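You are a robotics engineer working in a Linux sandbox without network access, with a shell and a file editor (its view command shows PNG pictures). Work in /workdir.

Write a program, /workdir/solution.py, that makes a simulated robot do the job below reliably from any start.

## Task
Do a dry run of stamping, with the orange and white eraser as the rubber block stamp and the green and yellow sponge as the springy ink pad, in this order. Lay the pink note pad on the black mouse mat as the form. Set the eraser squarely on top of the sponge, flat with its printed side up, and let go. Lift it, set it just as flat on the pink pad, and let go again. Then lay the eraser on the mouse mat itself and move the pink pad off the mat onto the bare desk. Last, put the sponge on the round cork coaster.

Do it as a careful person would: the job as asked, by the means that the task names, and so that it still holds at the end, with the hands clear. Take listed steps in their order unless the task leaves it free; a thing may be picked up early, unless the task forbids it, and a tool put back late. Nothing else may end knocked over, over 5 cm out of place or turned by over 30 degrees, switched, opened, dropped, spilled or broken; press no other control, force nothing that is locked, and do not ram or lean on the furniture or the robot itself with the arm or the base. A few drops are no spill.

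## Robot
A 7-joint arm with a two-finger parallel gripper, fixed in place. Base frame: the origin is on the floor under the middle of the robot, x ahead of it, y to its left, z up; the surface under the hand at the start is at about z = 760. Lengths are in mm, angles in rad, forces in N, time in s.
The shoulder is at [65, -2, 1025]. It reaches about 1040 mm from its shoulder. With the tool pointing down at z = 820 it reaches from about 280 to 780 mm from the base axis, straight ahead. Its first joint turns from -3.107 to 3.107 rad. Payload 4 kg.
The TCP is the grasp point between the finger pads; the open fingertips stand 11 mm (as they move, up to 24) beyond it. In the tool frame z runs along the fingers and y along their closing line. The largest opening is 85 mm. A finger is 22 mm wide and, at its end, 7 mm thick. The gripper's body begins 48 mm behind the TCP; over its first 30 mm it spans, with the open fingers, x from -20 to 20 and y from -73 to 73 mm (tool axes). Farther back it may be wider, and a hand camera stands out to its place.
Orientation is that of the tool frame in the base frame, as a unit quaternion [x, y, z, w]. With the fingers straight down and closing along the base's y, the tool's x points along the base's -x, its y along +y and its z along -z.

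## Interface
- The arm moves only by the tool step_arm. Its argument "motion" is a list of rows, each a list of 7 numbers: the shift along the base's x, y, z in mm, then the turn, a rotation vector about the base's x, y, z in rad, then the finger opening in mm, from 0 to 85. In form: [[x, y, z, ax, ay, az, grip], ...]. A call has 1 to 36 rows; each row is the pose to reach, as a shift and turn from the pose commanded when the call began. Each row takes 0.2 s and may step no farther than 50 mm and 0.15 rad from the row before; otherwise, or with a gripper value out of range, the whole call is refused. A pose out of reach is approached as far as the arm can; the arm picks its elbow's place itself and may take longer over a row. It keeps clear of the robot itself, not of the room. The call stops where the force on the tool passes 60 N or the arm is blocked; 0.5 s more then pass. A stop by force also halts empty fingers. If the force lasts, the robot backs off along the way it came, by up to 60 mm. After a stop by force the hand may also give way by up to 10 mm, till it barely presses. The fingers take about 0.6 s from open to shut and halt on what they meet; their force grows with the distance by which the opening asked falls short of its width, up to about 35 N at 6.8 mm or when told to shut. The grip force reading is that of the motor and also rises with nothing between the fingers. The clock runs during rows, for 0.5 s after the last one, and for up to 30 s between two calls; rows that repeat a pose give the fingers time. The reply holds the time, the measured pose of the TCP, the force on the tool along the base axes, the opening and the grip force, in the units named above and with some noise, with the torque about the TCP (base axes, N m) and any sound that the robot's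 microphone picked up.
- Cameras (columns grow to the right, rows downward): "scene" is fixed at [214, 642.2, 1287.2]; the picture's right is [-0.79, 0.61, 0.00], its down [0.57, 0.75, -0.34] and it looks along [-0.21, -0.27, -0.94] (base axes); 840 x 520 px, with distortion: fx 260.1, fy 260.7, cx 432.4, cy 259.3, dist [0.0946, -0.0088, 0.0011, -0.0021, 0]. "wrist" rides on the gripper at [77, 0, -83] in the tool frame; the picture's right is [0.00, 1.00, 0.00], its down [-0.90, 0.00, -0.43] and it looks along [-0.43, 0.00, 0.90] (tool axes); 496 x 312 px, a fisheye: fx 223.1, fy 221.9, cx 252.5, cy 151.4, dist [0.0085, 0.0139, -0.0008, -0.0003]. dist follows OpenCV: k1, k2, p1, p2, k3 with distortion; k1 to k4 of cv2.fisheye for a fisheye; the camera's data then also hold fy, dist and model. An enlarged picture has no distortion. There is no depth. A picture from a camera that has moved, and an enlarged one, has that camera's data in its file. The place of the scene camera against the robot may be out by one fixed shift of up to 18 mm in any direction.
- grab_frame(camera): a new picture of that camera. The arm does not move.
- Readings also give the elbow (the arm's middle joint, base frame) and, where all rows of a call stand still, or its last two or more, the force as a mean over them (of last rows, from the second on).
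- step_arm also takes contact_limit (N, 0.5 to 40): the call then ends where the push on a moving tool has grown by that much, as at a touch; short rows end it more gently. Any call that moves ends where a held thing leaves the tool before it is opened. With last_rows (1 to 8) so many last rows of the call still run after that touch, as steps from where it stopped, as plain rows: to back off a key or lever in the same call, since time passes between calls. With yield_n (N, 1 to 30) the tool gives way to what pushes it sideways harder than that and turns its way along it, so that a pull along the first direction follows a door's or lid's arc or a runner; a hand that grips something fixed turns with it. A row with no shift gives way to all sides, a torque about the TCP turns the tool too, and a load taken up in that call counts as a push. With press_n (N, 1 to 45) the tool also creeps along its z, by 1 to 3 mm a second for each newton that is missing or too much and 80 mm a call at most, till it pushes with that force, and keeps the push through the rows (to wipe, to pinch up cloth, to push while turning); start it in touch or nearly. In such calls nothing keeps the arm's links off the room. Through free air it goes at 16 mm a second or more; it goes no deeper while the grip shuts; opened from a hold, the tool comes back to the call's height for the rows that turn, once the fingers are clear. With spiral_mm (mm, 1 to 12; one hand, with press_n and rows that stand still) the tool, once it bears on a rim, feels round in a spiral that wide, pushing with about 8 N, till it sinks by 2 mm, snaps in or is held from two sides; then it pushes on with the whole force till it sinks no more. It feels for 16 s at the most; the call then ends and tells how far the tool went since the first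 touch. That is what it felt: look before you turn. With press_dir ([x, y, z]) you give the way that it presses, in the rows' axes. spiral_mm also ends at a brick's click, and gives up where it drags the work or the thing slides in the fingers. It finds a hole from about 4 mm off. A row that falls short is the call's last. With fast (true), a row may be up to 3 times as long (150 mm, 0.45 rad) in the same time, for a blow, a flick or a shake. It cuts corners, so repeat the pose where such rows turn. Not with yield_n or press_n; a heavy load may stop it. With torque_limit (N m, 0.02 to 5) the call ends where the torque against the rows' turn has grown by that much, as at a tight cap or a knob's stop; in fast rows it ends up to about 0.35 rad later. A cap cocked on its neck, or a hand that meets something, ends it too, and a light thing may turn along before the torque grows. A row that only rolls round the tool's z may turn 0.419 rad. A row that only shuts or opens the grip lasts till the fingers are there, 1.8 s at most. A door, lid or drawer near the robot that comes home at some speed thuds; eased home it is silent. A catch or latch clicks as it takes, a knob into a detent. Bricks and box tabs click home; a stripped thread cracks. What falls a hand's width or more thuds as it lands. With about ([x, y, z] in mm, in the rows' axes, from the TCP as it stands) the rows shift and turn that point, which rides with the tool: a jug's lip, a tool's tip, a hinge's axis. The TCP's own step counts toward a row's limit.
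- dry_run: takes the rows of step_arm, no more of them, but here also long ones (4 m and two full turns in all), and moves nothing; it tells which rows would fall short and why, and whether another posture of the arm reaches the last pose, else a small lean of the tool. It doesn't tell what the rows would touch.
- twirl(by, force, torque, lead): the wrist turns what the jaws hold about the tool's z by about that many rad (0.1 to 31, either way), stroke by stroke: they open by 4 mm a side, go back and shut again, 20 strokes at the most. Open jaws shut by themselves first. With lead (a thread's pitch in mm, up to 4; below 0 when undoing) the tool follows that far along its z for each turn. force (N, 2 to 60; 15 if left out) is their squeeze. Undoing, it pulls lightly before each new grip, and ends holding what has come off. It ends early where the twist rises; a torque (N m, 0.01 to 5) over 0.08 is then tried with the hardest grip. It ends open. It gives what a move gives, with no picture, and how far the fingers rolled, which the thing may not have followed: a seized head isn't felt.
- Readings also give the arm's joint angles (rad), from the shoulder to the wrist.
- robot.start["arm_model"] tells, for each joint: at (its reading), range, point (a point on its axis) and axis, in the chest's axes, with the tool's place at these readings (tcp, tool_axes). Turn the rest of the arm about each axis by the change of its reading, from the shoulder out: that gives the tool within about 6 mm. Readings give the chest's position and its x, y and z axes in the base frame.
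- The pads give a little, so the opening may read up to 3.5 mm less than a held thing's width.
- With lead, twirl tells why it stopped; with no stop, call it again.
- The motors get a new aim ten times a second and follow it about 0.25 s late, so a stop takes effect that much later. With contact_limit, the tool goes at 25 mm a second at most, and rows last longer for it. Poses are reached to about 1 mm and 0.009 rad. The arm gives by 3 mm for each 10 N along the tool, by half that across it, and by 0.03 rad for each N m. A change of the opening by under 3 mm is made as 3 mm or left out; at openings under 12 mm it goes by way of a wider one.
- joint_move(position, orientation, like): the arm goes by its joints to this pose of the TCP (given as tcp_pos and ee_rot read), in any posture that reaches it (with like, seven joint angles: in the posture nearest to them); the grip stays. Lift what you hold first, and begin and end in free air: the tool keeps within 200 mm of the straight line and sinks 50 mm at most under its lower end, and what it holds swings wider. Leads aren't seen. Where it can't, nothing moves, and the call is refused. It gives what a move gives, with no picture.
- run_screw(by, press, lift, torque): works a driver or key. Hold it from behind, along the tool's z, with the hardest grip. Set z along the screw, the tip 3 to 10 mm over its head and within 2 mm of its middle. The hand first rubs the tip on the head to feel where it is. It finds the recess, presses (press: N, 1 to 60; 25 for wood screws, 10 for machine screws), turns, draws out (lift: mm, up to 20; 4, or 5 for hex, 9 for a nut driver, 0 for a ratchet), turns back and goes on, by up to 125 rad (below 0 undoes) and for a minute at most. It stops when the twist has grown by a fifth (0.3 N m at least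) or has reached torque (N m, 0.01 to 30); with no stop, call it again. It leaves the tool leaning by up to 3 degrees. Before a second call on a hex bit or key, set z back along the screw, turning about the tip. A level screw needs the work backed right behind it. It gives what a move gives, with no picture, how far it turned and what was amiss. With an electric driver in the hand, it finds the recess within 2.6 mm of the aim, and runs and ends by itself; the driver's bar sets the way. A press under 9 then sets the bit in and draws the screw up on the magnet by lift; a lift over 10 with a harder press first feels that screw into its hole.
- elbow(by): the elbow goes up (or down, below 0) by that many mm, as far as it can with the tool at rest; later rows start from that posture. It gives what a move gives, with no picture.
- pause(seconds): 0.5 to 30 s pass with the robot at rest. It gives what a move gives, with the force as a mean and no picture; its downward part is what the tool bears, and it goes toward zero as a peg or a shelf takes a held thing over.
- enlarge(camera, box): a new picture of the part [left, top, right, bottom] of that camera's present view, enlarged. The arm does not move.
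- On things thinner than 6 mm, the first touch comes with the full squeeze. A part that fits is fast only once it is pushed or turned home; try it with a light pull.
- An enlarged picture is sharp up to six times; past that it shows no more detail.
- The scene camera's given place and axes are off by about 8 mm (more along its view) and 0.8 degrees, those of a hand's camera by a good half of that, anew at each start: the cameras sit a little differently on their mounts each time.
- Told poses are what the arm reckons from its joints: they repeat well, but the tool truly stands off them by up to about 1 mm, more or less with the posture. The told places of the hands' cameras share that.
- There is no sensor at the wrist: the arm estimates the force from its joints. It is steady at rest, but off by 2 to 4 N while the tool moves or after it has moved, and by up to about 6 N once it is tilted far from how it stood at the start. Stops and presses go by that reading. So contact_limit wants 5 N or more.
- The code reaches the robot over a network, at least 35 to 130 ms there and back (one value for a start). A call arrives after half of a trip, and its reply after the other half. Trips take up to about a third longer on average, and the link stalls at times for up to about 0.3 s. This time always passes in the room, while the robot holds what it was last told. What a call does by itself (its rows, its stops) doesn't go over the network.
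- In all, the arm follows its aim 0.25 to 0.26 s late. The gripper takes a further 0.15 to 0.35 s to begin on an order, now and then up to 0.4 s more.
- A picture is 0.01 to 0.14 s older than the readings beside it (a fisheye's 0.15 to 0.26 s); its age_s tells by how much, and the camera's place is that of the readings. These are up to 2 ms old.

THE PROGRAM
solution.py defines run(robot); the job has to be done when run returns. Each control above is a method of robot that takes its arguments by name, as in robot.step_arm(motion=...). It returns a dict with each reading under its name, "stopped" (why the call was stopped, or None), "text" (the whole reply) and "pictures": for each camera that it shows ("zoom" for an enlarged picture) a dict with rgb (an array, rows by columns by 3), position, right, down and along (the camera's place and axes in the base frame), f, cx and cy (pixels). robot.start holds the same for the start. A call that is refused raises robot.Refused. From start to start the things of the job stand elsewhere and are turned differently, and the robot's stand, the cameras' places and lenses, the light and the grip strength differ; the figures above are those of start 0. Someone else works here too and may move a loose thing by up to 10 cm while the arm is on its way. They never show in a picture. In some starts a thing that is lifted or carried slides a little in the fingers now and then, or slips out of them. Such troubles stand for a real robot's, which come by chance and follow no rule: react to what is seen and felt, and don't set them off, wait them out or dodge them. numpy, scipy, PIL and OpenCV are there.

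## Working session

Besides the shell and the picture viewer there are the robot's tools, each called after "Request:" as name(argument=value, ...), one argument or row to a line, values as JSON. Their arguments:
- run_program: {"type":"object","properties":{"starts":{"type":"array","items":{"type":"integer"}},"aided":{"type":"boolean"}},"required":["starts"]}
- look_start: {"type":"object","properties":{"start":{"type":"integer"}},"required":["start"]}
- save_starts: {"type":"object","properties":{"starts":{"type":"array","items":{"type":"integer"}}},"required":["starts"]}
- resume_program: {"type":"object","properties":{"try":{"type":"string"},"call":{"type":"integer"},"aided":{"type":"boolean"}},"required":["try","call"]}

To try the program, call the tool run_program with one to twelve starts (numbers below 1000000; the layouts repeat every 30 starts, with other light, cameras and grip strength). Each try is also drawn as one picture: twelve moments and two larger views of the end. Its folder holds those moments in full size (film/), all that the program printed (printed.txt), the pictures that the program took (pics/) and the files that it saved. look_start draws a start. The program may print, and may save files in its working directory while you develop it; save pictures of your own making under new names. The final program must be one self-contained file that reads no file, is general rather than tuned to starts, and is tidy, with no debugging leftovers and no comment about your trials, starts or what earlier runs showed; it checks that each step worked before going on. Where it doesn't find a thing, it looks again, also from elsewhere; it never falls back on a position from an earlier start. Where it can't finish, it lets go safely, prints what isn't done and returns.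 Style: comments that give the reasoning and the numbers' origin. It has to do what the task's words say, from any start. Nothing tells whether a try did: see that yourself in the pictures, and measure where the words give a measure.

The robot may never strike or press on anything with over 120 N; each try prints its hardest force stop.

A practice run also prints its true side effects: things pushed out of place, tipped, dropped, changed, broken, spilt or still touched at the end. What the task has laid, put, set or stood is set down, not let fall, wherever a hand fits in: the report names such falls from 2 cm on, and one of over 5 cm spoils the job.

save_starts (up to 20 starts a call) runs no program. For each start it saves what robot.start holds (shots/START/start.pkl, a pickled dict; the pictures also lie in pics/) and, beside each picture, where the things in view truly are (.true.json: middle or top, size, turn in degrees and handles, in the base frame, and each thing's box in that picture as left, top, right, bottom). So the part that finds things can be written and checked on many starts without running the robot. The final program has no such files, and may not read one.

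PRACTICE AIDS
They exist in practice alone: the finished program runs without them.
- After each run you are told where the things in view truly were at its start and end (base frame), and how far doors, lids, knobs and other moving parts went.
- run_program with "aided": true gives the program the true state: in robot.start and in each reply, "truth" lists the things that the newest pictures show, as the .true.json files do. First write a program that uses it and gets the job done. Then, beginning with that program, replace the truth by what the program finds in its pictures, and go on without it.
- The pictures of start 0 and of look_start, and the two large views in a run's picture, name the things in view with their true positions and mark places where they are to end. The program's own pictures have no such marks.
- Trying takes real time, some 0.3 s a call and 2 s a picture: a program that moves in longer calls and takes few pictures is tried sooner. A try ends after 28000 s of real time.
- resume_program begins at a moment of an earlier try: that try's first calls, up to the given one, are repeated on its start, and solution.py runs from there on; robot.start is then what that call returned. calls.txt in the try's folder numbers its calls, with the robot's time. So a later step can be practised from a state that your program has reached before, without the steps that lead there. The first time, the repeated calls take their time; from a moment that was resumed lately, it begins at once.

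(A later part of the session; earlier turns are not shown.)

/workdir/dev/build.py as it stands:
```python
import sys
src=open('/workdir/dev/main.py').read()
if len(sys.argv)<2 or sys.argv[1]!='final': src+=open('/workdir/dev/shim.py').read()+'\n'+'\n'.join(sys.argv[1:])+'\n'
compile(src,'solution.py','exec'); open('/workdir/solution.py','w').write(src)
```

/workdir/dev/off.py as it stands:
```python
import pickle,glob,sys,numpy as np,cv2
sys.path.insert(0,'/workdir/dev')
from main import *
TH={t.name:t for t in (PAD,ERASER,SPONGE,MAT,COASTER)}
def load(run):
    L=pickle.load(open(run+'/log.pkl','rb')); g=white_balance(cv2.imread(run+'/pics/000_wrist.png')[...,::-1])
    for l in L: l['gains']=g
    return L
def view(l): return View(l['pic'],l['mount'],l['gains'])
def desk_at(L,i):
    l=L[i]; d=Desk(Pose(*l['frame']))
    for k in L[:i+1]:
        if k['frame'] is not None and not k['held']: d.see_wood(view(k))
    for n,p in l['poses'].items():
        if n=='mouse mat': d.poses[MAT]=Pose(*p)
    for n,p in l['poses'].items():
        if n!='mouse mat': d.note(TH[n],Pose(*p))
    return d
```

View /workdir/dev/v.png

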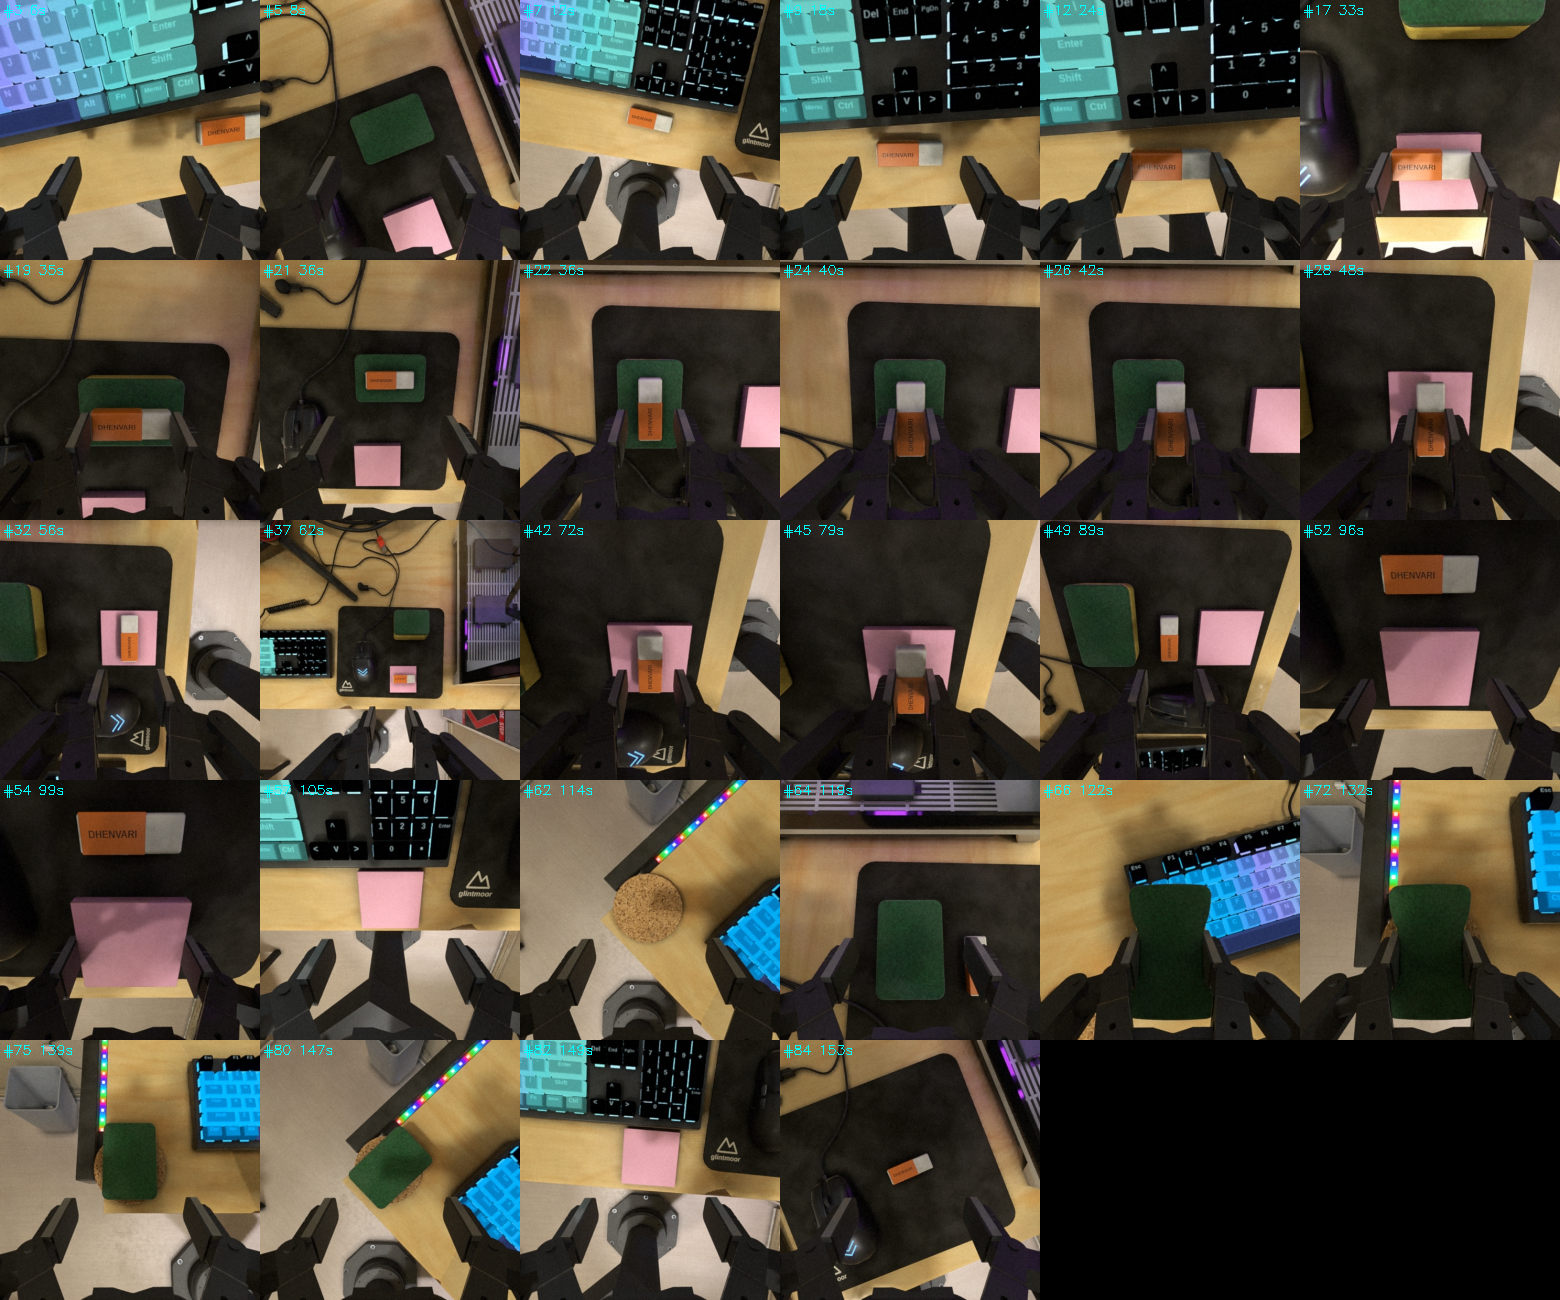

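```bash
cd /workdir; python3 dev/build.py final; awk 'length>120' solution.py | wc -l; cp solution.py dev/final_025.py; md5sum solution.py
```

```text
0
f1d7426f0741d666a35f9bac01272a75  solution.py
```

Request:
run_program(
  starts=[140,141,142,143,144,145,146,147,148,149,150,151],
)

```text
start 140: the program ran to its end; ended at 261 s after 133 calls; force stops 0; side effects: none; picture: runs/025_start140/film.png
truly, at the start (base frame, mm): sticky notes middle [350.0, 350.0, 765.0], turned -45.0 degrees; mouse mat middle [611.0, 268.0, 761.0], turned -46.0 degrees; eraser middle [193.0, 514.0, 766.0], turned -43.0 degrees; sponge middle [700.0, 276.0, 779.0]; plywood desk top [601.0, 460.0, 760.0], turned -45.0 degrees; coaster middle [226.0, 866.0, 763.0], turned 48.0 degrees; computer mouse middle [533.0, 294.0, 783.0], turned -45.0 degrees; right mouse button middle [565.0, 309.0, 789.0], slid to -0.0 (shut 0.0, open 1.0); left mouse button middle [542.0, 329.0, 789.0], slid to -0.0 (shut 0.0, open 1.0); number pad enter key middle [440.0, 366.0, 786.0], slid to -0.0 (shut 0.0, open 4.0); number pad dot key middle [420.0, 372.0, 785.0], slid to -0.0 (shut 0.0, open 4.0); number pad three key middle [433.0, 386.0, 786.0], slid to -0.0 (shut 0.0, open 4.0); computer glass door middle [834.0, 225.0, 996.0], turned to 0.0 degrees (shut 0.0, open 48.0); number pad plus key middle [467.0, 393.0, 788.0], slid to -0.0 (shut 0.0, open 4.0); number pad zero key middle [399.0, 392.0, 785.0], slid to -0.0 (shut 0.0, open 4.0); number pad six key middle [446.0, 399.0, 787.0], slid to -0.0 (shut 0.0, open 4.0)
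truly, at the end (base frame, mm): sticky notes middle [353.0, 350.0, 765.0], turned -45.0 degrees; mouse mat middle [611.0, 268.0, 761.0], turned -46.0 degrees; eraser middle [636.0, 238.0, 769.0], turned -45.0 degrees; sponge middle [228.0, 868.0, 782.0]; plywood desk top [601.0, 460.0, 760.0], turned -45.0 degrees; coaster middle [226.0, 865.0, 763.0], turned 48.0 degrees; right mouse button middle [565.0, 309.0, 789.0], slid to -0.0 (shut 0.0, open 1.0); scroll wheel middle [553.0, 319.0, 786.0], turned to -0.0 degrees (shut 0.0, open 360.0); computer mouse middle [533.0, 294.0, 783.0], turned -45.0 degrees; left mouse button middle [542.0, 329.0, 789.0], slid to -0.0 (shut 0.0, open 1.0); forward thumb button middle [517.0, 323.0, 784.0], slid to -0.0 (shut 0.0, open 1.0); number pad plus key middle [467.0, 393.0, 788.0], slid to -0.0 (shut 0.0, open 4.0); number pad enter key middle [440.0, 366.0, 786.0], slid to -0.0 (shut 0.0, open 4.0); number pad minus key middle [487.0, 413.0, 790.0], slid to -0.0 (shut 0.0, open 4.0); lock key middle [504.0, 430.0, 791.0], slid to -0.0 (shut 0.0, open 4.0); computer glass door middle [834.0, 225.0, 996.0], turned to 0.0 degrees (shut 0.0, open 48.0)
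truly, parts that move: right mouse button slides from 0 (shut) to 1 (open) mm: -0 at the start, -0 to -0 on the way, -0 at the end; left mouse button slides from 0 (shut) to 1 (open) mm: -0 at the start, -0 to -0 on the way, -0 at the end; number pad enter key slides from 0 (shut) to 4 (open) mm: -0 at the start, -0 to -0 on the way, -0 at the end; number pad dot key slides from 0 (shut) to 4 (open) mm: -0 at the start, -0 to -0 on the way, -0 at the end; number pad three key slides from 0 (shut) to 4 (open) mm: -0 at the start, -0 to -0 on the way, -0 at the end; computer glass door turns from 0 (shut) to 48 (open) degrees: 0 at the start, 0 to 0 on the way, 0 at the end; number pad plus key slides from 0 (shut) to 4 (open) mm: -0 at the start, -0 to -0 on the way, -0 at the end; number pad zero key slides from 0 (shut) to 4 (open) mm: -0 at the start, -0 to -0 on the way, -0 at the end
Done.

start 141: the program ran to its end; ended at 266 s after 133 calls; force stops 0; side effects: none; picture: runs/025_start141/film.png
truly, at the start (base frame, mm): sticky notes middle [279.0, 350.0, 765.0], turned -45.0 degrees; mouse mat middle [540.0, 268.0, 761.0], turned -46.0 degrees; eraser middle [191.0, 431.0, 766.0], turned -45.0 degrees; sponge middle [629.0, 276.0, 779.0]; plywood desk top [530.0, 460.0, 760.0], turned -45.0 degrees; coaster middle [4.0, 716.0, 763.0], turned 41.0 degrees; computer glass door middle [764.0, 225.0, 996.0], turned to 0.0 degrees (shut 0.0, open 48.0); computer mouse middle [462.0, 294.0, 783.0], turned -45.0 degrees; right mouse button middle [494.0, 309.0, 789.0], slid to -0.0 (shut 0.0, open 1.0); left mouse button middle [471.0, 329.0, 789.0], slid to -0.0 (shut 0.0, open 1.0); intake fan middle [795.0, 4.0, 865.0], turned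 to -0.0 degrees (shut 0.0, open 360.0); number pad enter key middle [369.0, 366.0, 786.0], slid to -0.0 (shut 0.0, open 4.0); number pad dot key middle [349.0, 372.0, 785.0], slid to -0.0 (shut 0.0, open 4.0); number pad plus key middle [396.0, 393.0, 788.0], slid to -0.0 (shut 0.0, open 4.0); number pad three key middle [362.0, 386.0, 786.0], slid to -0.0 (shut 0.0, open 4.0); number pad six key middle [376.0, 399.0, 787.0], slid to -0.0 (shut 0.0, open 4.0)
truly, at the end (base frame, mm): sticky notes middle [283.0, 349.0, 765.0], turned -44.0 degrees; mouse mat middle [540.0, 268.0, 761.0], turned -46.0 degrees; eraser middle [559.0, 239.0, 769.0], turned 135.0 degrees; sponge middle [7.0, 716.0, 782.0]; plywood desk top [530.0, 460.0, 760.0], turned -45.0 degrees; coaster middle [4.0, 716.0, 763.0], turned 41.0 degrees; right mouse button middle [494.0, 309.0, 789.0], slid to -0.0 (shut 0.0, open 1.0); scroll wheel middle [483.0, 319.0, 786.0], turned to -0.0 degrees (shut 0.0, open 360.0); computer mouse middle [462.0, 294.0, 783.0], turned -45.0 degrees; left mouse button middle [471.0, 329.0, 789.0], slid to -0.0 (shut 0.0, open 1.0); forward thumb button middle [446.0, 323.0, 784.0], slid to -0.0 (shut 0.0, open 1.0); number pad enter key middle [369.0, 366.0, 786.0], slid to -0.0 (shut 0.0, open 4.0); number pad plus key middle [396.0, 393.0, 788.0], slid to -0.0 (shut 0.0, open 4.0); number pad minus key middle [416.0, 413.0, 790.0], slid to -0.0 (shut 0.0, open 4.0); lock key middle [433.0, 430.0, 791.0], slid to -0.0 (shut 0.0, open 4.0); number pad three key middle [362.0, 386.0, 786.0], slid to -0.0 (shut 0.0, open 4.0)
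truly, parts that move: computer glass door turns from 0 (shut) to 48 (open) degrees: 0 at the start, 0 to 0 on the way, 0 at the end; right mouse button slides from 0 (shut) to 1 (open) mm: -0 at the start, -0 to -0 on the way, -0 at the end; left mouse button slides from 0 (shut) to 1 (open) mm: -0 at the start, -0 to -0 on the way, -0 at the end; intake fan turns from 0 (shut) to 360 (open) degrees: -0 at the start, -0 to -0 on the way, -0 at the end; number pad enter key slides from 0 (shut) to 4 (open) mm: -0 at the start, -0 to -0 on the way, -0 at the end; number pad dot key slides from 0 (shut) to 4 (open) mm: -0 at the start, -0 to -0 on the way, -0 at the end; number pad plus key slides from 0 (shut) to 4 (open) mm: -0 at the start, -0 to -0 on the way, -0 at the end; number pad three key slides from 0 (shut) to 4 (open) mm: -0 at the start, -0 to -0 on the way, -0 at the end
Done.

start 142: the program ran to its end; ended at 264 s after 131 calls; force stops 0; side effects: none; picture: runs/025_start142/film.png
truly, at the start (base frame, mm): sticky notes middle [445.0, 50.0, 765.0], turned -90.0 degrees; mouse mat middle [571.0, -193.0, 761.0], turned -91.0 degrees; eraser middle [428.0, 311.0, 766.0], turned 34.0 degrees; sponge middle [640.0, -250.0, 779.0]; plywood desk top [700.0, -50.0, 760.0], turned -90.0 degrees; coaster middle [478.0, 510.0, 763.0], turned -96.0 degrees; number pad zero key middle [510.0, 45.0, 785.0], slid to -0.0 (shut 0.0, open 4.0); number pad one key middle [529.0, 54.0, 786.0], slid to -0.0 (shut 0.0, open 4.0); number pad two key middle [529.0, 35.0, 786.0], slid to -0.0 (shut 0.0, open 4.0); right key middle [509.0, 78.0, 785.0], slid to -0.0 (shut 0.0, open 4.0); number pad four key middle [548.0, 54.0, 787.0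], slid to -0.0 (shut 0.0, open 4.0); number pad dot key middle [510.0, 16.0, 785.0], slid to -0.0 (shut 0.0, open 4.0); number pad five key middle [548.0, 35.0, 787.0], slid to -0.0 (shut 0.0, open 4.0); number pad three key middle [529.0, 16.0, 786.0], slid to -0.0 (shut 0.0, open 4.0); down key middle [509.0, 97.0, 785.0], slid to -0.0 (shut 0.0, open 4.0); up key middle [528.0, 97.0, 786.0], slid to -0.0 (shut 0.0, open 4.0)
truly, at the end (base frame, mm): sticky notes middle [448.0, 44.0, 765.0], turned -89.0 degrees; mouse mat middle [572.0, -193.0, 761.0], turned -91.0 degrees; eraser middle [569.0, -231.0, 769.0], turned -89.0 degrees; sponge middle [482.0, 509.0, 782.0]; plywood desk top [700.0, -50.0, 760.0], turned -90.0 degrees; coaster middle [478.0, 510.0, 763.0], turned -96.0 degrees; right mouse button middle [568.0, -131.0, 789.0], slid to -0.0 (shut 0.0, open 1.0); scroll wheel middle [567.0, -116.0, 786.0], turned to -0.0 degrees (shut 0.0, open 360.0); computer mouse middle [535.0, -119.0, 783.0], turned -90.0 degrees; left mouse button middle [566.0, -101.0, 789.0], slid to -0.0 (shut 0.0, open 1.0); number pad plus key middle [558.0, -3.0, 788.0], slid to -0.0 (shut 0.0, open 4.0); number pad enter key middle [520.0, -3.0, 786.0], slid to -0.0 (shut 0.0, open 4.0); number pad minus key middle [586.0, -2.0, 790.0], slid to -0.0 (shut 0.0, open 4.0); lock key middle [610.0, -2.0, 791.0], slid to -0.0 (shut 0.0, open 4.0); monitor power button middle [765.0, -134.0, 945.0], slid to -0.0 (shut 0.0, open 2.0); number pad six key middle [548.0, 16.0, 787.0], slid to -0.0 (shut 0.0, open 4.0)
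truly, parts that move: number pad zero key slides from 0 (shut) to 4 (open) mm: -0 at the start, -0 to -0 on the way, -0 at the end; number pad one key slides from 0 (shut) to 4 (open) mm: -0 at the start, -0 to -0 on the way, -0 at the end; number pad two key slides from 0 (shut) to 4 (open) mm: -0 at the start, -0 to -0 on the way, -0 at the end; right key slides from 0 (shut) to 4 (open) mm: -0 at the start, -0 to -0 on the way, -0 at the end; number pad four key slides from 0 (shut) to 4 (open) mm: -0 at the start, -0 to -0 on the way, -0 at the end; number pad dot key slides from 0 (shut) to 4 (open) mm: -0 at the start, -0 to -0 on the way, -0 at the end; number pad five key slides from 0 (shut) to 4 (open) mm: -0 at the start, -0 to -0 on the way, -0 at the end; number pad three key slides from 0 (shut) to 4 (open) mm: -0 at the start, -0 to -0 on the way, -0 at the end
Done.

start 143: the program ran to its end; ended at 274 s after 141 calls; force stops 0; side effects: none; picture: runs/025_start143/film.png
truly, at the start (base frame, mm): sticky notes middle [314.0, 456.0, 765.0], turned -45.0 degrees; mouse mat middle [575.0, 374.0, 761.0], turned -46.0 degrees; eraser middle [211.0, 546.0, 766.0], turned -136.0 degrees; sponge middle [665.0, 382.0, 779.0]; plywood desk top [565.0, 566.0, 760.0], turned -45.0 degrees; coaster middle [77.0, 866.0, 763.0], turned -136.0 degrees; computer mouse middle [497.0, 400.0, 783.0], turned -45.0 degrees; right mouse button middle [529.0, 415.0, 789.0], slid to -0.0 (shut 0.0, open 1.0); left mouse button middle [507.0, 435.0, 789.0], slid to -0.0 (shut 0.0, open 1.0); number pad enter key middle [405.0, 472.0, 786.0], slid to -0.0 (shut 0.0, open 4.0); number pad dot key middle [384.0, 478.0, 785.0], slid to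 -0.0 (shut 0.0, open 4.0); number pad three key middle [398.0, 492.0, 786.0], slid to -0.0 (shut 0.0, open 4.0); number pad plus key middle [431.0, 499.0, 788.0], slid to -0.0 (shut 0.0, open 4.0); number pad zero key middle [364.0, 498.0, 785.0], slid to -0.0 (shut 0.0, open 4.0); number pad six key middle [411.0, 505.0, 787.0], slid to -0.0 (shut 0.0, open 4.0); number pad two key middle [384.0, 505.0, 786.0], slid to -0.0 (shut 0.0, open 4.0)
truly, at the end (base frame, mm): sticky notes middle [319.0, 456.0, 765.0], turned -45.0 degrees; mouse mat middle [576.0, 374.0, 761.0], turned -46.0 degrees; eraser middle [601.0, 343.0, 769.0], turned 135.0 degrees; sponge middle [82.0, 866.0, 782.0]; plywood desk top [565.0, 566.0, 760.0], turned -45.0 degrees; coaster middle [77.0, 866.0, 763.0], turned -136.0 degrees; right mouse button middle [529.0, 415.0, 789.0], slid to -0.0 (shut 0.0, open 1.0); scroll wheel middle [518.0, 425.0, 786.0], turned to -0.0 degrees (shut 0.0, open 360.0); computer mouse middle [498.0, 400.0, 783.0], turned -45.0 degrees; left mouse button middle [507.0, 435.0, 789.0], slid to -0.0 (shut 0.0, open 1.0); forward thumb button middle [481.0, 429.0, 784.0], slid to -0.0 (shut 0.0, open 1.0); number pad enter key middle [405.0, 472.0, 786.0], slid to -0.0 (shut 0.0, open 4.0); number pad plus key middle [431.0, 499.0, 788.0], slid to -0.0 (shut 0.0, open 4.0); number pad minus key middle [451.0, 519.0, 790.0], slid to -0.0 (shut 0.0, open 4.0); computer glass door middle [799.0, 331.0, 996.0], turned to 0.0 degrees (shut 0.0, open 48.0); lock key middle [468.0, 537.0, 791.0], slid to -0.0 (shut 0.0, open 4.0)
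truly, parts that move: right mouse button slides from 0 (shut) to 1 (open) mm: -0 at the start, -0 to -0 on the way, -0 at the end; left mouse button slides from 0 (shut) to 1 (open) mm: -0 at the start, -0 to -0 on the way, -0 at the end; number pad enter key slides from 0 (shut) to 4 (open) mm: -0 at the start, -0 to -0 on the way, -0 at the end; number pad dot key slides from 0 (shut) to 4 (open) mm: -0 at the start, -0 to -0 on the way, -0 at the end; number pad three key slides from 0 (shut) to 4 (open) mm: -0 at the start, -0 to -0 on the way, -0 at the end; number pad plus key slides from 0 (shut) to 4 (open) mm: -0 at the start, -0 to -0 on the way, -0 at the end; number pad zero key slides from 0 (shut) to 4 (open) mm: -0 at the start, -0 to -0 on the way, -0 at the end; number pad six key slides from 0 (shut) to 4 (open) mm: -0 at the start, -0 to -0 on the way, -0 at the end
Mishap: the eraser is no longer where it was
Done.

start 144: the program ran to its end; ended at 245 s after 130 calls; force stops 0; side effects: none; picture: runs/025_start144/film.png
truly, at the start (base frame, mm): sticky notes middle [315.0, 315.0, 765.0], turned -45.0 degrees; mouse mat middle [575.0, 233.0, 761.0], turned -46.0 degrees; eraser middle [176.0, 422.0, 766.0], turned -156.0 degrees; sponge middle [665.0, 241.0, 779.0]; plywood desk top [566.0, 424.0, 760.0], turned -45.0 degrees; coaster middle [60.0, 675.0, 763.0], turned -45.0 degrees; second ctrl key middle [294.0, 425.0, 785.0], slid to -0.0 (shut 0.0, open 4.0); left key middle [313.0, 407.0, 785.0], slid to -0.0 (shut 0.0, open 4.0); menu key middle [277.0, 442.0, 785.0], slid to -0.0 (shut 0.0, open 4.0); down key middle [327.0, 394.0, 785.0], slid to -0.0 (shut 0.0, open 4.0); second shift key middle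 [297.0, 449.0, 786.0], slid to -0.0 (shut 0.0, open 4.0); fn key middle [260.0, 459.0, 785.0], slid to -0.0 (shut 0.0, open 4.0); right key middle [340.0, 380.0, 785.0], slid to -0.0 (shut 0.0, open 4.0); up key middle [340.0, 407.0, 786.0], slid to -0.0 (shut 0.0, open 4.0); enter key middle [314.0, 459.0, 787.0], slid to -0.0 (shut 0.0, open 4.0); slash key middle [272.0, 474.0, 786.0], slid to -0.0 (shut 0.0, open 4.0)
truly, at the end (base frame, mm): sticky notes middle [322.0, 312.0, 765.0], turned -45.0 degrees; mouse mat middle [576.0, 233.0, 761.0], turned -46.0 degrees; eraser middle [599.0, 202.0, 769.0], turned 136.0 degrees; sponge middle [59.0, 679.0, 782.0]; plywood desk top [566.0, 424.0, 760.0], turned -45.0 degrees; coaster middle [60.0, 675.0, 763.0], turned -45.0 degrees; right mouse button middle [529.0, 274.0, 789.0], slid to -0.0 (shut 0.0, open 1.0); scroll wheel middle [518.0, 284.0, 786.0], turned to -0.0 degrees (shut 0.0, open 360.0); computer mouse middle [498.0, 259.0, 783.0], turned -45.0 degrees; left mouse button middle [507.0, 294.0, 789.0], slid to -0.0 (shut 0.0, open 1.0); forward thumb button middle [481.0, 288.0, 784.0], slid to -0.0 (shut 0.0, open 1.0); number pad plus key middle [431.0, 358.0, 788.0], slid to -0.0 (shut 0.0, open 4.0); number pad enter key middle [405.0, 330.0, 786.0], slid to -0.0 (shut 0.0, open 4.0); number pad minus key middle [451.0, 378.0, 790.0], slid to -0.0 (shut 0.0, open 4.0); lock key middle [468.0, 395.0, 791.0], slid to -0.0 (shut 0.0, open 4.0); number pad six key middle [411.0, 364.0, 787.0], slid to -0.0 (shut 0.0, open 4.0)
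truly, parts that move: second ctrl key slides from 0 (shut) to 4 (open) mm: -0 at the start, -0 to -0 on the way, -0 at the end; left key slides from 0 (shut) to 4 (open) mm: -0 at the start, -0 to -0 on the way, -0 at the end; menu key slides from 0 (shut) to 4 (open) mm: -0 at the start, -0 to -0 on the way, -0 at the end; down key slides from 0 (shut) to 4 (open) mm: -0 at the start, -0 to -0 on the way, -0 at the end; second shift key slides from 0 (shut) to 4 (open) mm: -0 at the start, -0 to -0 on the way, -0 at the end; fn key slides from 0 (shut) to 4 (open) mm: -0 at the start, -0 to -0 on the way, -0 at the end; right key slides from 0 (shut) to 4 (open) mm: -0 at the start, -0 to -0 on the way, -0 at the end; up key slides from 0 (shut) to 4 (open) mm: -0 at the start, -0 to -0 on the way, -0 at the end
Done.

start 145: the program ran to its end; ended at 248 s after 129 calls; force stops 0; side effects: none; picture: runs/025_start145/film.png
truly, at the start (base frame, mm): sticky notes middle [350.0, 421.0, 765.0], turned -45.0 degrees; mouse mat middle [611.0, 339.0, 761.0], turned -46.0 degrees; eraser middle [262.0, 484.0, 766.0], turned 10.0 degrees; sponge middle [700.0, 347.0, 779.0]; plywood desk top [601.0, 531.0, 760.0], turned -45.0 degrees; coaster middle [56.0, 769.0, 763.0], turned -48.0 degrees; number pad dot key middle [420.0, 443.0, 785.0], slid to -0.0 (shut 0.0, open 4.0); number pad enter key middle [440.0, 436.0, 786.0], slid to -0.0 (shut 0.0, open 4.0); number pad zero key middle [399.0, 463.0, 785.0], slid to -0.0 (shut 0.0, open 4.0); number pad three key middle [433.0, 457.0, 786.0], slid to -0.0 (shut 0.0, open 4.0); computer mouse middle [533.0, 365.0, 783.0], turned -45.0 degrees; number pad two key middle [419.0, 470.0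, 786.0], slid to -0.0 (shut 0.0, open 4.0); number pad six key middle [446.0, 470.0, 787.0], slid to -0.0 (shut 0.0, open 4.0); number pad plus key middle [467.0, 464.0, 788.0], slid to -0.0 (shut 0.0, open 4.0); left mouse button middle [542.0, 400.0, 789.0], slid to -0.0 (shut 0.0, open 1.0); number pad one key middle [406.0, 483.0, 786.0], slid to -0.0 (shut 0.0, open 4.0)
truly, at the end (base frame, mm): sticky notes middle [355.0, 417.0, 765.0], turned -45.0 degrees; mouse mat middle [611.0, 339.0, 761.0], turned -46.0 degrees; eraser middle [636.0, 304.0, 769.0], turned -45.0 degrees; sponge middle [58.0, 768.0, 782.0]; plywood desk top [601.0, 531.0, 760.0], turned -45.0 degrees; coaster middle [56.0, 769.0, 763.0], turned -48.0 degrees; right mouse button middle [565.0, 380.0, 789.0], slid to -0.0 (shut 0.0, open 1.0); computer mouse middle [533.0, 365.0, 783.0], turned -45.0 degrees; scroll wheel middle [554.0, 390.0, 786.0], turned to -0.0 degrees (shut 0.0, open 360.0); left mouse button middle [542.0, 400.0, 789.0], slid to -0.0 (shut 0.0, open 1.0); back thumb button middle [506.0, 382.0, 784.0], slid to -0.0 (shut 0.0, open 1.0); forward thumb button middle [517.0, 394.0, 784.0], slid to -0.0 (shut 0.0, open 1.0); number pad enter key middle [440.0, 436.0, 786.0], slid to -0.0 (shut 0.0, open 4.0); number pad plus key middle [467.0, 464.0, 788.0], slid to -0.0 (shut 0.0, open 4.0); number pad minus key middle [487.0, 484.0, 790.0], slid to -0.0 (shut 0.0, open 4.0); computer glass door middle [834.0, 296.0, 996.0], turned to 0.0 degrees (shut 0.0, open 48.0)
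truly, parts that move: number pad dot key slides from 0 (shut) to 4 (open) mm: -0 at the start, -0 to -0 on the way, -0 at the end; number pad enter key slides from 0 (shut) to 4 (open) mm: -0 at the start, -0 to -0 on the way, -0 at the end; number pad zero key slides from 0 (shut) to 4 (open) mm: -0 at the start, -0 to -0 on the way, -0 at the end; number pad three key slides from 0 (shut) to 4 (open) mm: -0 at the start, -0 to -0 on the way, -0 at the end; number pad two key slides from 0 (shut) to 4 (open) mm: -0 at the start, -0 to -0 on the way, -0 at the end; number pad six key slides from 0 (shut) to 4 (open) mm: -0 at the start, -0 to -0 on the way, -0 at the end; number pad plus key slides from 0 (shut) to 4 (open) mm: -0 at the start, -0 to -0 on the way, -0 at the end; left mouse button slides from 0 (shut) to 1 (open) mm: -0 at the start, -0 to -0 on the way, -0 at the end
Done.

start 146: the program ran to its end; ended at 257 s after 131 calls; force stops 0; side effects: none; picture: runs/025_start146/film.png
truly, at the start (base frame, mm): sticky notes middle [315.0, 315.0, 765.0], turned -45.0 degrees; mouse mat middle [575.0, 233.0, 761.0], turned -46.0 degrees; eraser middle [242.0, 373.0, 766.0], turned 147.0 degrees; sponge middle [665.0, 241.0, 779.0]; plywood desk top [566.0, 424.0, 760.0], turned -45.0 degrees; coaster middle [150.0, 789.0, 763.0], turned 137.0 degrees; computer glass door middle [799.0, 190.0, 996.0], turned to 0.0 degrees (shut 0.0, open 48.0); right mouse button middle [529.0, 274.0, 789.0], slid to -0.0 (shut 0.0, open 1.0); computer mouse middle [498.0, 259.0, 783.0], turned -45.0 degrees; scroll wheel middle [518.0, 284.0, 786.0], turned to -0.0 degrees (shut 0.0, open 360.0); left mouse button middle [507.0,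 294.0, 789.0], slid to -0.0 (shut 0.0, open 1.0); intake fan middle [831.0, -31.0, 865.0], turned to -0.0 degrees (shut 0.0, open 360.0); monitor power button middle [671.0, 412.0, 945.0], slid to -0.0 (shut 0.0, open 2.0); number pad enter key middle [405.0, 330.0, 786.0], slid to -0.0 (shut 0.0, open 4.0); number pad plus key middle [431.0, 358.0, 788.0], slid to -0.0 (shut 0.0, open 4.0); number pad dot key middle [384.0, 337.0, 785.0], slid to -0.0 (shut 0.0, open 4.0)
truly, at the end (base frame, mm): sticky notes middle [319.0, 314.0, 765.0], turned -45.0 degrees; mouse mat middle [576.0, 233.0, 761.0], turned -46.0 degrees; eraser middle [600.0, 203.0, 769.0], turned -45.0 degrees; sponge middle [154.0, 791.0, 782.0]; plywood desk top [566.0, 424.0, 760.0], turned -45.0 degrees; coaster middle [150.0, 789.0, 763.0], turned 137.0 degrees; right mouse button middle [529.0, 274.0, 789.0], slid to -0.0 (shut 0.0, open 1.0); scroll wheel middle [518.0, 284.0, 786.0], turned to -0.0 degrees (shut 0.0, open 360.0); computer mouse middle [498.0, 258.0, 783.0], turned -45.0 degrees; left mouse button middle [507.0, 294.0, 789.0], slid to -0.0 (shut 0.0, open 1.0); number pad plus key middle [431.0, 358.0, 788.0], slid to -0.0 (shut 0.0, open 4.0); number pad enter key middle [405.0, 330.0, 786.0], slid to -0.0 (shut 0.0, open 4.0); number pad minus key middle [451.0, 378.0, 790.0], slid to -0.0 (shut 0.0, open 4.0); lock key middle [468.0, 395.0, 791.0], slid to -0.0 (shut 0.0, open 4.0); number pad six key middle [411.0, 364.0, 787.0], slid to -0.0 (shut 0.0, open 4.0); number pad three key middle [398.0, 350.0, 786.0], slid to -0.0 (shut 0.0, open 4.0)
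truly, parts that move: computer glass door turns from 0 (shut) to 48 (open) degrees: 0 at the start, 0 to 0 on the way, 0 at the end; right mouse button slides from 0 (shut) to 1 (open) mm: -0 at the start, -0 to -0 on the way, -0 at the end; scroll wheel turns from 0 (shut) to 360 (open) degrees: -0 at the start, -0 to -0 on the way, -0 at the end; left mouse button slides from 0 (shut) to 1 (open) mm: -0 at the start, -0 to -0 on the way, -0 at the end; intake fan turns from 0 (shut) to 360 (open) degrees: -0 at the start, -0 to -0 on the way, -0 at the end; monitor power button slides from 0 (shut) to 2 (open) mm: -0 at the start, -0 to -0 on the way, -0 at the end; number pad enter key slides from 0 (shut) to 4 (open) mm: -0 at the start, -0 to -0 on the way, -0 at the end; number pad plus key slides from 0 (shut) to 4 (open) mm: -0 at the start, -0 to -0 on the way, -0 at the end
Done.

start 147: the program ran to its end; ended at 283 s after 143 calls; force stops 0; side effects: none; picture: runs/025_start147/film.png
truly, at the start (base frame, mm): sticky notes middle [350.0, 421.0, 765.0], turned -45.0 degrees; mouse mat middle [611.0, 339.0, 761.0], turned -46.0 degrees; eraser middle [287.0, 480.0, 766.0], turned 66.0 degrees; sponge middle [700.0, 347.0, 779.0]; plywood desk top [601.0, 531.0, 760.0], turned -45.0 degrees; coaster middle [144.0, 861.0, 763.0], turned 39.0 degrees; space key middle [228.0, 631.0, 785.0], slid to -0.0 (shut 0.0, open 4.0); second alt key middle [279.0, 581.0, 785.0], slid to -0.0 (shut 0.0, open 4.0); fn key middle [296.0, 565.0, 785.0], slid to -0.0 (shut 0.0, open 4.0); n key middle [253.0, 633.0, 786.0], slid to -0.0 (shut 0.0, open 4.0); m key middle [266.0, 620.0, 786.0], slid to -0.0 (shut 0.0, open 4.0); alt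 key middle [177.0, 681.0, 785.0], slid to -0.0 (shut 0.0, open 4.0); b key middle [239.0, 647.0, 786.0], slid to -0.0 (shut 0.0, open 4.0); menu key middle [313.0, 548.0, 785.0], slid to -0.0 (shut 0.0, open 4.0); comma key middle [280.0, 607.0, 786.0], slid to -0.0 (shut 0.0, open 4.0); v key middle [226.0, 660.0, 786.0], slid to -0.0 (shut 0.0, open 4.0)
truly, at the end (base frame, mm): sticky notes middle [357.0, 420.0, 765.0], turned -45.0 degrees; mouse mat middle [611.0, 339.0, 761.0], turned -46.0 degrees; eraser middle [634.0, 311.0, 769.0], turned 135.0 degrees; sponge middle [151.0, 864.0, 782.0]; plywood desk top [601.0, 531.0, 760.0], turned -45.0 degrees; coaster middle [144.0, 861.0, 763.0], turned 39.0 degrees; right mouse button middle [565.0, 380.0, 789.0], slid to -0.0 (shut 0.0, open 1.0); scroll wheel middle [554.0, 390.0, 786.0], turned to -0.0 degrees (shut 0.0, open 360.0); computer mouse middle [533.0, 365.0, 783.0], turned -45.0 degrees; left mouse button middle [542.0, 400.0, 789.0], slid to -0.0 (shut 0.0, open 1.0); back thumb button middle [506.0, 382.0, 784.0], slid to -0.0 (shut 0.0, open 1.0); forward thumb button middle [517.0, 394.0, 784.0], slid to -0.0 (shut 0.0, open 1.0); number pad plus key middle [467.0, 464.0, 788.0], slid to -0.0 (shut 0.0, open 4.0); number pad enter key middle [440.0, 436.0, 786.0], slid to -0.0 (shut 0.0, open 4.0); number pad minus key middle [487.0, 484.0, 790.0], slid to -0.0 (shut 0.0, open 4.0); lock key middle [504.0, 501.0, 791.0], slid to -0.0 (shut 0.0, open 4.0)
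truly, parts that move: space key slides from 0 (shut) to 4 (open) mm: -0 at the start, -0 to -0 on the way, -0 at the end; second alt key slides from 0 (shut) to 4 (open) mm: -0 at the start, -0 to -0 on the way, -0 at the end; fn key slides from 0 (shut) to 4 (open) mm: -0 at the start, -0 to -0 on the way, -0 at the end; n key slides from 0 (shut) to 4 (open) mm: -0 at the start, -0 to -0 on the way, -0 at the end; m key slides from 0 (shut) to 4 (open) mm: -0 at the start, -0 to -0 on the way, -0 at the end; alt key slides from 0 (shut) to 4 (open) mm: -0 at the start, -0 to -0 on the way, -0 at the end; b key slides from 0 (shut) to 4 (open) mm: -0 at the start, -0 to -0 on the way, -0 at the end; menu key slides from 0 (shut) to 4 (open) mm: -0 at the start, -0 to -0 on the way, -0 at the end
Mishap: stopped in row 5: the held thing left the tool; the commanded pose is now the measured one
Done.

start 148: the program ran to its end; ended at 259 s after 131 calls; force stops 0; side effects: none; picture: runs/025_start148/film.png
truly, at the start (base frame, mm): sticky notes middle [315.0, 385.0, 765.0], turned -45.0 degrees; mouse mat middle [576.0, 303.0, 761.0], turned -46.0 degrees; eraser middle [99.0, 577.0, 766.0], turned 86.0 degrees; sponge middle [665.0, 311.0, 779.0]; plywood desk top [566.0, 495.0, 760.0], turned -45.0 degrees; coaster middle [16.0, 725.0, 763.0], turned 156.0 degrees; number pad dot key middle [385.0, 407.0, 785.0], slid to -0.0 (shut 0.0, open 4.0); number pad zero key middle [364.0, 427.0, 785.0], slid to -0.0 (shut 0.0, open 4.0); number pad enter key middle [405.0, 401.0, 786.0], slid to -0.0 (shut 0.0, open 4.0); number pad two key middle [384.0, 434.0, 786.0], slid to -0.0 (shut 0.0, open 4.0); number pad three key middle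 [398.0, 421.0, 786.0], slid to -0.0 (shut 0.0, open 4.0); right key middle [340.0, 451.0, 785.0], slid to -0.0 (shut 0.0, open 4.0); number pad one key middle [371.0, 448.0, 786.0], slid to -0.0 (shut 0.0, open 4.0); down key middle [327.0, 464.0, 785.0], slid to -0.0 (shut 0.0, open 4.0); number pad five key middle [398.0, 448.0, 787.0], slid to -0.0 (shut 0.0, open 4.0); number pad six key middle [411.0, 435.0, 787.0], slid to -0.0 (shut 0.0, open 4.0)
truly, at the end (base frame, mm): sticky notes middle [320.0, 384.0, 765.0], turned -45.0 degrees; mouse mat middle [576.0, 303.0, 761.0], turned -46.0 degrees; eraser middle [601.0, 273.0, 769.0], turned 136.0 degrees; sponge middle [20.0, 727.0, 782.0]; plywood desk top [566.0, 495.0, 760.0], turned -45.0 degrees; coaster middle [16.0, 725.0, 763.0], turned 156.0 degrees; right mouse button middle [530.0, 344.0, 789.0], slid to -0.0 (shut 0.0, open 1.0); scroll wheel middle [518.0, 354.0, 786.0], turned to -0.0 degrees (shut 0.0, open 360.0); computer mouse middle [498.0, 329.0, 783.0], turned -45.0 degrees; left mouse button middle [507.0, 364.0, 789.0], slid to -0.0 (shut 0.0, open 1.0); back thumb button middle [471.0, 346.0, 784.0], slid to -0.0 (shut 0.0, open 1.0); forward thumb button middle [482.0, 358.0, 784.0], slid to -0.0 (shut 0.0, open 1.0); number pad plus key middle [432.0, 428.0, 788.0], slid to -0.0 (shut 0.0, open 4.0); number pad enter key middle [405.0, 401.0, 786.0], slid to -0.0 (shut 0.0, open 4.0); number pad minus key middle [452.0, 448.0, 790.0], slid to -0.0 (shut 0.0, open 4.0); lock key middle [468.0, 466.0, 791.0], slid to -0.0 (shut 0.0, open 4.0)
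truly, parts that move: number pad dot key slides from 0 (shut) to 4 (open) mm: -0 at the start, -0 to -0 on the way, -0 at the end; number pad zero key slides from 0 (shut) to 4 (open) mm: -0 at the start, -0 to -0 on the way, -0 at the end; number pad enter key slides from 0 (shut) to 4 (open) mm: -0 at the start, -0 to -0 on the way, -0 at the end; number pad two key slides from 0 (shut) to 4 (open) mm: -0 at the start, -0 to -0 on the way, -0 at the end; number pad three key slides from 0 (shut) to 4 (open) mm: -0 at the start, -0 to -0 on the way, -0 at the end; right key slides from 0 (shut) to 4 (open) mm: -0 at the start, -0 to -0 on the way, -0 at the end; number pad one key slides from 0 (shut) to 4 (open) mm: -0 at the start, -0 to -0 on the way, -0 at the end; down key slides from 0 (shut) to 4 (open) mm: -0 at the start, -0 to -0 on the way, -0 at the end
Done.

start 149: the program ran to its end; ended at 270 s after 138 calls; force stops 0; side effects: none; picture: runs/025_start149/film.png
truly, at the start (base frame, mm): sticky notes middle [314.0, 456.0, 765.0], turned -45.0 degrees; mouse mat middle [575.0, 374.0, 761.0], turned -46.0 degrees; eraser middle [178.0, 563.0, 766.0], turned -39.0 degrees; sponge middle [665.0, 382.0, 779.0]; plywood desk top [565.0, 566.0, 760.0], turned -45.0 degrees; coaster middle [78.0, 873.0, 763.0], turned 44.0 degrees; computer mouse middle [497.0, 400.0, 783.0], turned -45.0 degrees; left mouse button middle [507.0, 435.0, 789.0], slid to -0.0 (shut 0.0, open 1.0); right mouse button middle [529.0, 415.0, 789.0], slid to -0.0 (shut 0.0, open 1.0); scroll wheel middle [518.0, 425.0, 786.0], turned to -0.0 degrees (shut 0.0, open 360.0); number pad enter key middle [405.0, 472.0, 786.0], slid to -0.0 (shut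 0.0, open 4.0); number pad dot key middle [384.0, 478.0, 785.0], slid to -0.0 (shut 0.0, open 4.0); number pad three key middle [398.0, 492.0, 786.0], slid to -0.0 (shut 0.0, open 4.0); number pad plus key middle [431.0, 499.0, 788.0], slid to -0.0 (shut 0.0, open 4.0); number pad six key middle [411.0, 505.0, 787.0], slid to -0.0 (shut 0.0, open 4.0); number pad two key middle [384.0, 505.0, 786.0], slid to -0.0 (shut 0.0, open 4.0)
truly, at the end (base frame, mm): sticky notes middle [319.0, 452.0, 765.0], turned -45.0 degrees; mouse mat middle [576.0, 374.0, 761.0], turned -46.0 degrees; eraser middle [603.0, 341.0, 769.0], turned -45.0 degrees; sponge middle [84.0, 874.0, 782.0]; plywood desk top [565.0, 566.0, 760.0], turned -45.0 degrees; coaster middle [78.0, 873.0, 763.0], turned 44.0 degrees; right mouse button middle [529.0, 415.0, 789.0], slid to -0.0 (shut 0.0, open 1.0); scroll wheel middle [518.0, 425.0, 786.0], turned to -0.0 degrees (shut 0.0, open 360.0); computer mouse middle [498.0, 400.0, 783.0], turned -45.0 degrees; left mouse button middle [507.0, 435.0, 789.0], slid to -0.0 (shut 0.0, open 1.0); back thumb button middle [471.0, 417.0, 784.0], slid to -0.0 (shut 0.0, open 1.0); forward thumb button middle [481.0, 429.0, 784.0], slid to -0.0 (shut 0.0, open 1.0); number pad plus key middle [431.0, 499.0, 788.0], slid to -0.0 (shut 0.0, open 4.0); number pad enter key middle [405.0, 472.0, 786.0], slid to -0.0 (shut 0.0, open 4.0); number pad minus key middle [451.0, 519.0, 790.0], slid to -0.0 (shut 0.0, open 4.0); computer glass door middle [799.0, 331.0, 996.0], turned to 0.0 degrees (shut 0.0, open 48.0)
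truly, parts that move: left mouse button slides from 0 (shut) to 1 (open) mm: -0 at the start, -0 to -0 on the way, -0 at the end; right mouse button slides from 0 (shut) to 1 (open) mm: -0 at the start, -0 to -0 on the way, -0 at the end; scroll wheel turns from 0 (shut) to 360 (open) degrees: -0 at the start, -0 to -0 on the way, -0 at the end; number pad enter key slides from 0 (shut) to 4 (open) mm: -0 at the start, -0 to -0 on the way, -0 at the end; number pad dot key slides from 0 (shut) to 4 (open) mm: -0 at the start, -0 to -0 on the way, -0 at the end; number pad three key slides from 0 (shut) to 4 (open) mm: -0 at the start, -0 to -0 on the way, -0 at the end; number pad plus key slides from 0 (shut) to 4 (open) mm: -0 at the start, -0 to -0 on the way, -0 at the end; number pad six key slides from 0 (shut) to 4 (open) mm: -0 at the start, -0 to -0 on the way, -0 at the end
Mishap: the eraser is no longer where it was
Done.

start 150: the program ran to its end; ended at 257 s after 134 calls; force stops 0; side effects: none; picture: runs/025_start150/film.png
truly, at the start (base frame, mm): sticky notes middle [315.0, 385.0, 765.0], turned -45.0 degrees; mouse mat middle [575.0, 304.0, 761.0], turned -46.0 degrees; eraser middle [244.0, 437.0, 766.0], turned -136.0 degrees; sponge middle [665.0, 311.0, 779.0]; plywood desk top [565.0, 495.0, 760.0], turned -45.0 degrees; coaster middle [127.0, 839.0, 763.0], turned 56.0 degrees; computer mouse middle [497.0, 329.0, 783.0], turned -45.0 degrees; right mouse button middle [529.0, 345.0, 789.0], slid to -0.0 (shut 0.0, open 1.0); left mouse button middle [507.0, 364.0, 789.0], slid to -0.0 (shut 0.0, open 1.0); number pad enter key middle [405.0, 401.0, 786.0], slid to -0.0 (shut 0.0, open 4.0); number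 pad dot key middle [384.0, 408.0, 785.0], slid to -0.0 (shut 0.0, open 4.0); number pad three key middle [398.0, 421.0, 786.0], slid to -0.0 (shut 0.0, open 4.0); number pad plus key middle [431.0, 428.0, 788.0], slid to -0.0 (shut 0.0, open 4.0); number pad zero key middle [364.0, 428.0, 785.0], slid to -0.0 (shut 0.0, open 4.0); number pad six key middle [411.0, 435.0, 787.0], slid to -0.0 (shut 0.0, open 4.0); number pad two key middle [384.0, 434.0, 786.0], slid to -0.0 (shut 0.0, open 4.0)
truly, at the end (base frame, mm): sticky notes middle [320.0, 384.0, 765.0], turned -44.0 degrees; mouse mat middle [576.0, 304.0, 761.0], turned -46.0 degrees; eraser middle [600.0, 273.0, 769.0], turned 136.0 degrees; sponge middle [134.0, 840.0, 782.0]; plywood desk top [565.0, 495.0, 760.0], turned -45.0 degrees; coaster middle [127.0, 838.0, 763.0], turned 56.0 degrees; right mouse button middle [529.0, 345.0, 789.0], slid to -0.0 (shut 0.0, open 1.0); scroll wheel middle [518.0, 355.0, 786.0], turned to -0.0 degrees (shut 0.0, open 360.0); computer mouse middle [498.0, 329.0, 783.0], turned -45.0 degrees; left mouse button middle [507.0, 364.0, 789.0], slid to -0.0 (shut 0.0, open 1.0); forward thumb button middle [481.0, 359.0, 784.0], slid to -0.0 (shut 0.0, open 1.0); number pad plus key middle [431.0, 428.0, 788.0], slid to -0.0 (shut 0.0, open 4.0); number pad enter key middle [405.0, 401.0, 786.0], slid to -0.0 (shut 0.0, open 4.0); number pad minus key middle [451.0, 449.0, 790.0], slid to -0.0 (shut 0.0, open 4.0); lock key middle [468.0, 466.0, 791.0], slid to -0.0 (shut 0.0, open 4.0); computer glass door middle [799.0, 260.0, 996.0], turned to 0.0 degrees (shut 0.0, open 48.0)
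truly, parts that move: right mouse button slides from 0 (shut) to 1 (open) mm: -0 at the start, -0 to -0 on the way, -0 at the end; left mouse button slides from 0 (shut) to 1 (open) mm: -0 at the start, -0 to -0 on the way, -0 at the end; number pad enter key slides from 0 (shut) to 4 (open) mm: -0 at the start, -0 to -0 on the way, -0 at the end; number pad dot key slides from 0 (shut) to 4 (open) mm: -0 at the start, -0 to -0 on the way, -0 at the end; number pad three key slides from 0 (shut) to 4 (open) mm: -0 at the start, -0 to -0 on the way, -0 at the end; number pad plus key slides from 0 (shut) to 4 (open) mm: -0 at the start, -0 to -0 on the way, -0 at the end; number pad zero key slides from 0 (shut) to 4 (open) mm: -0 at the start, -0 to -0 on the way, -0 at the end; number pad six key slides from 0 (shut) to 4 (open) mm: -0 at the start, -0 to -0 on the way, -0 at the end
Done.

start 151: the program ran to its end; ended at 204 s after 122 calls; force stops 0; side effects: none; picture: runs/025_start151/film.png
truly, at the start (base frame, mm): sticky notes middle [211.0, 400.0, 765.0], turned 38.0 degrees; mouse mat middle [540.0, 268.0, 761.0], turned -46.0 degrees; eraser middle [134.0, 472.0, 766.0], turned 163.0 degrees; sponge middle [629.0, 276.0, 779.0]; plywood desk top [530.0, 460.0, 760.0], turned -45.0 degrees; coaster middle [194.0, 852.0, 763.0], turned 82.0 degrees; computer mouse middle [462.0, 294.0, 783.0], turned -45.0 degrees; right mouse button middle [494.0, 309.0, 789.0], slid to -0.0 (shut 0.0, open 1.0); computer glass door middle [764.0, 225.0, 996.0], turned to 0.0 degrees (shut 0.0, open 48.0); left mouse button middle [471.0, 329.0, 789.0], slid to -0.0 (shut 0.0, open 1.0); intake fan middle [795.0, 4.0, 865.0], turned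 to -0.0 degrees (shut 0.0, open 360.0); number pad enter key middle [369.0, 366.0, 786.0], slid to -0.0 (shut 0.0, open 4.0); number pad dot key middle [349.0, 372.0, 785.0], slid to -0.0 (shut 0.0, open 4.0); number pad plus key middle [396.0, 393.0, 788.0], slid to -0.0 (shut 0.0, open 4.0); number pad three key middle [363.0, 386.0, 786.0], slid to -0.0 (shut 0.0, open 4.0); number pad six key middle [376.0, 399.0, 787.0], slid to -0.0 (shut 0.0, open 4.0)
truly, at the end (base frame, mm): sticky notes middle [211.0, 400.0, 765.0], turned 38.0 degrees; mouse mat middle [540.0, 268.0, 761.0], turned -46.0 degrees; eraser middle [134.0, 472.0, 766.0], turned 163.0 degrees; sponge middle [629.0, 276.0, 779.0]; plywood desk top [530.0, 460.0, 760.0], turned -45.0 degrees; coaster middle [194.0, 852.0, 763.0], turned 82.0 degrees; left key middle [278.0, 442.0, 785.0], slid to -0.0 (shut 0.0, open 4.0); second ctrl key middle [259.0, 460.0, 785.0], slid to -0.0 (shut 0.0, open 4.0); down key middle [291.0, 429.0, 785.0], slid to -0.0 (shut 0.0, open 4.0); menu key middle [242.0, 477.0, 785.0], slid to -0.0 (shut 0.0, open 4.0); right key middle [305.0, 415.0, 785.0], slid to -0.0 (shut 0.0, open 4.0); fn key middle [225.0, 494.0, 785.0], slid to -0.0 (shut 0.0, open 4.0); number pad zero key middle [329.0, 392.0, 785.0], slid to -0.0 (shut 0.0, open 4.0); up key middle [305.0, 442.0, 786.0], slid to -0.0 (shut 0.0, open 4.0); second shift key middle [262.0, 484.0, 786.0], slid to -0.0 (shut 0.0, open 4.0); second alt key middle [208.0, 510.0, 785.0], slid to -0.0 (shut 0.0, open 4.0)
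truly, parts that move: right mouse button slides from 0 (shut) to 1 (open) mm: -0 at the start, -0 to -0 on the way, -0 at the end; computer glass door turns from 0 (shut) to 48 (open) degrees: 0 at the start, 0 to 0 on the way, 0 at the end; left mouse button slides from 0 (shut) to 1 (open) mm: -0 at the start, -0 to -0 on the way, -0 at the end; intake fan turns from 0 (shut) to 360 (open) degrees: -0 at the start, -0 to -0 on the way, -0 at the end; number pad enter key slides from 0 (shut) to 4 (open) mm: -0 at the start, -0 to -0 on the way, -0 at the end; number pad dot key slides from 0 (shut) to 4 (open) mm: -0 at the start, -0 to -0 on the way, -0 at the end; number pad plus key slides from 0 (shut) to 4 (open) mm: -0 at the start, -0 to -0 on the way, -0 at the end; number pad three key slides from 0 (shut) to 4 (open) mm: -0 at the start, -0 to -0 on the way, -0 at the end
Mishap: the arm fell short of its aim
Mishap: the arm fell short of its aim
Mishap: the arm fell short of its aim
Mishap: the arm fell short of its aim
Mishap: the arm fell short of its aim
Mishap: the arm fell short of its aim
Mishap: the note pad is not to be found
Mishap: the note pad is not to be found
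Stopped: gave up after 8 attempts
Not done: note pad onto mouse mat, eraser onto sponge, eraser onto note pad, eraser onto mouse mat, note pad onto bare desk, sponge onto coaster
```

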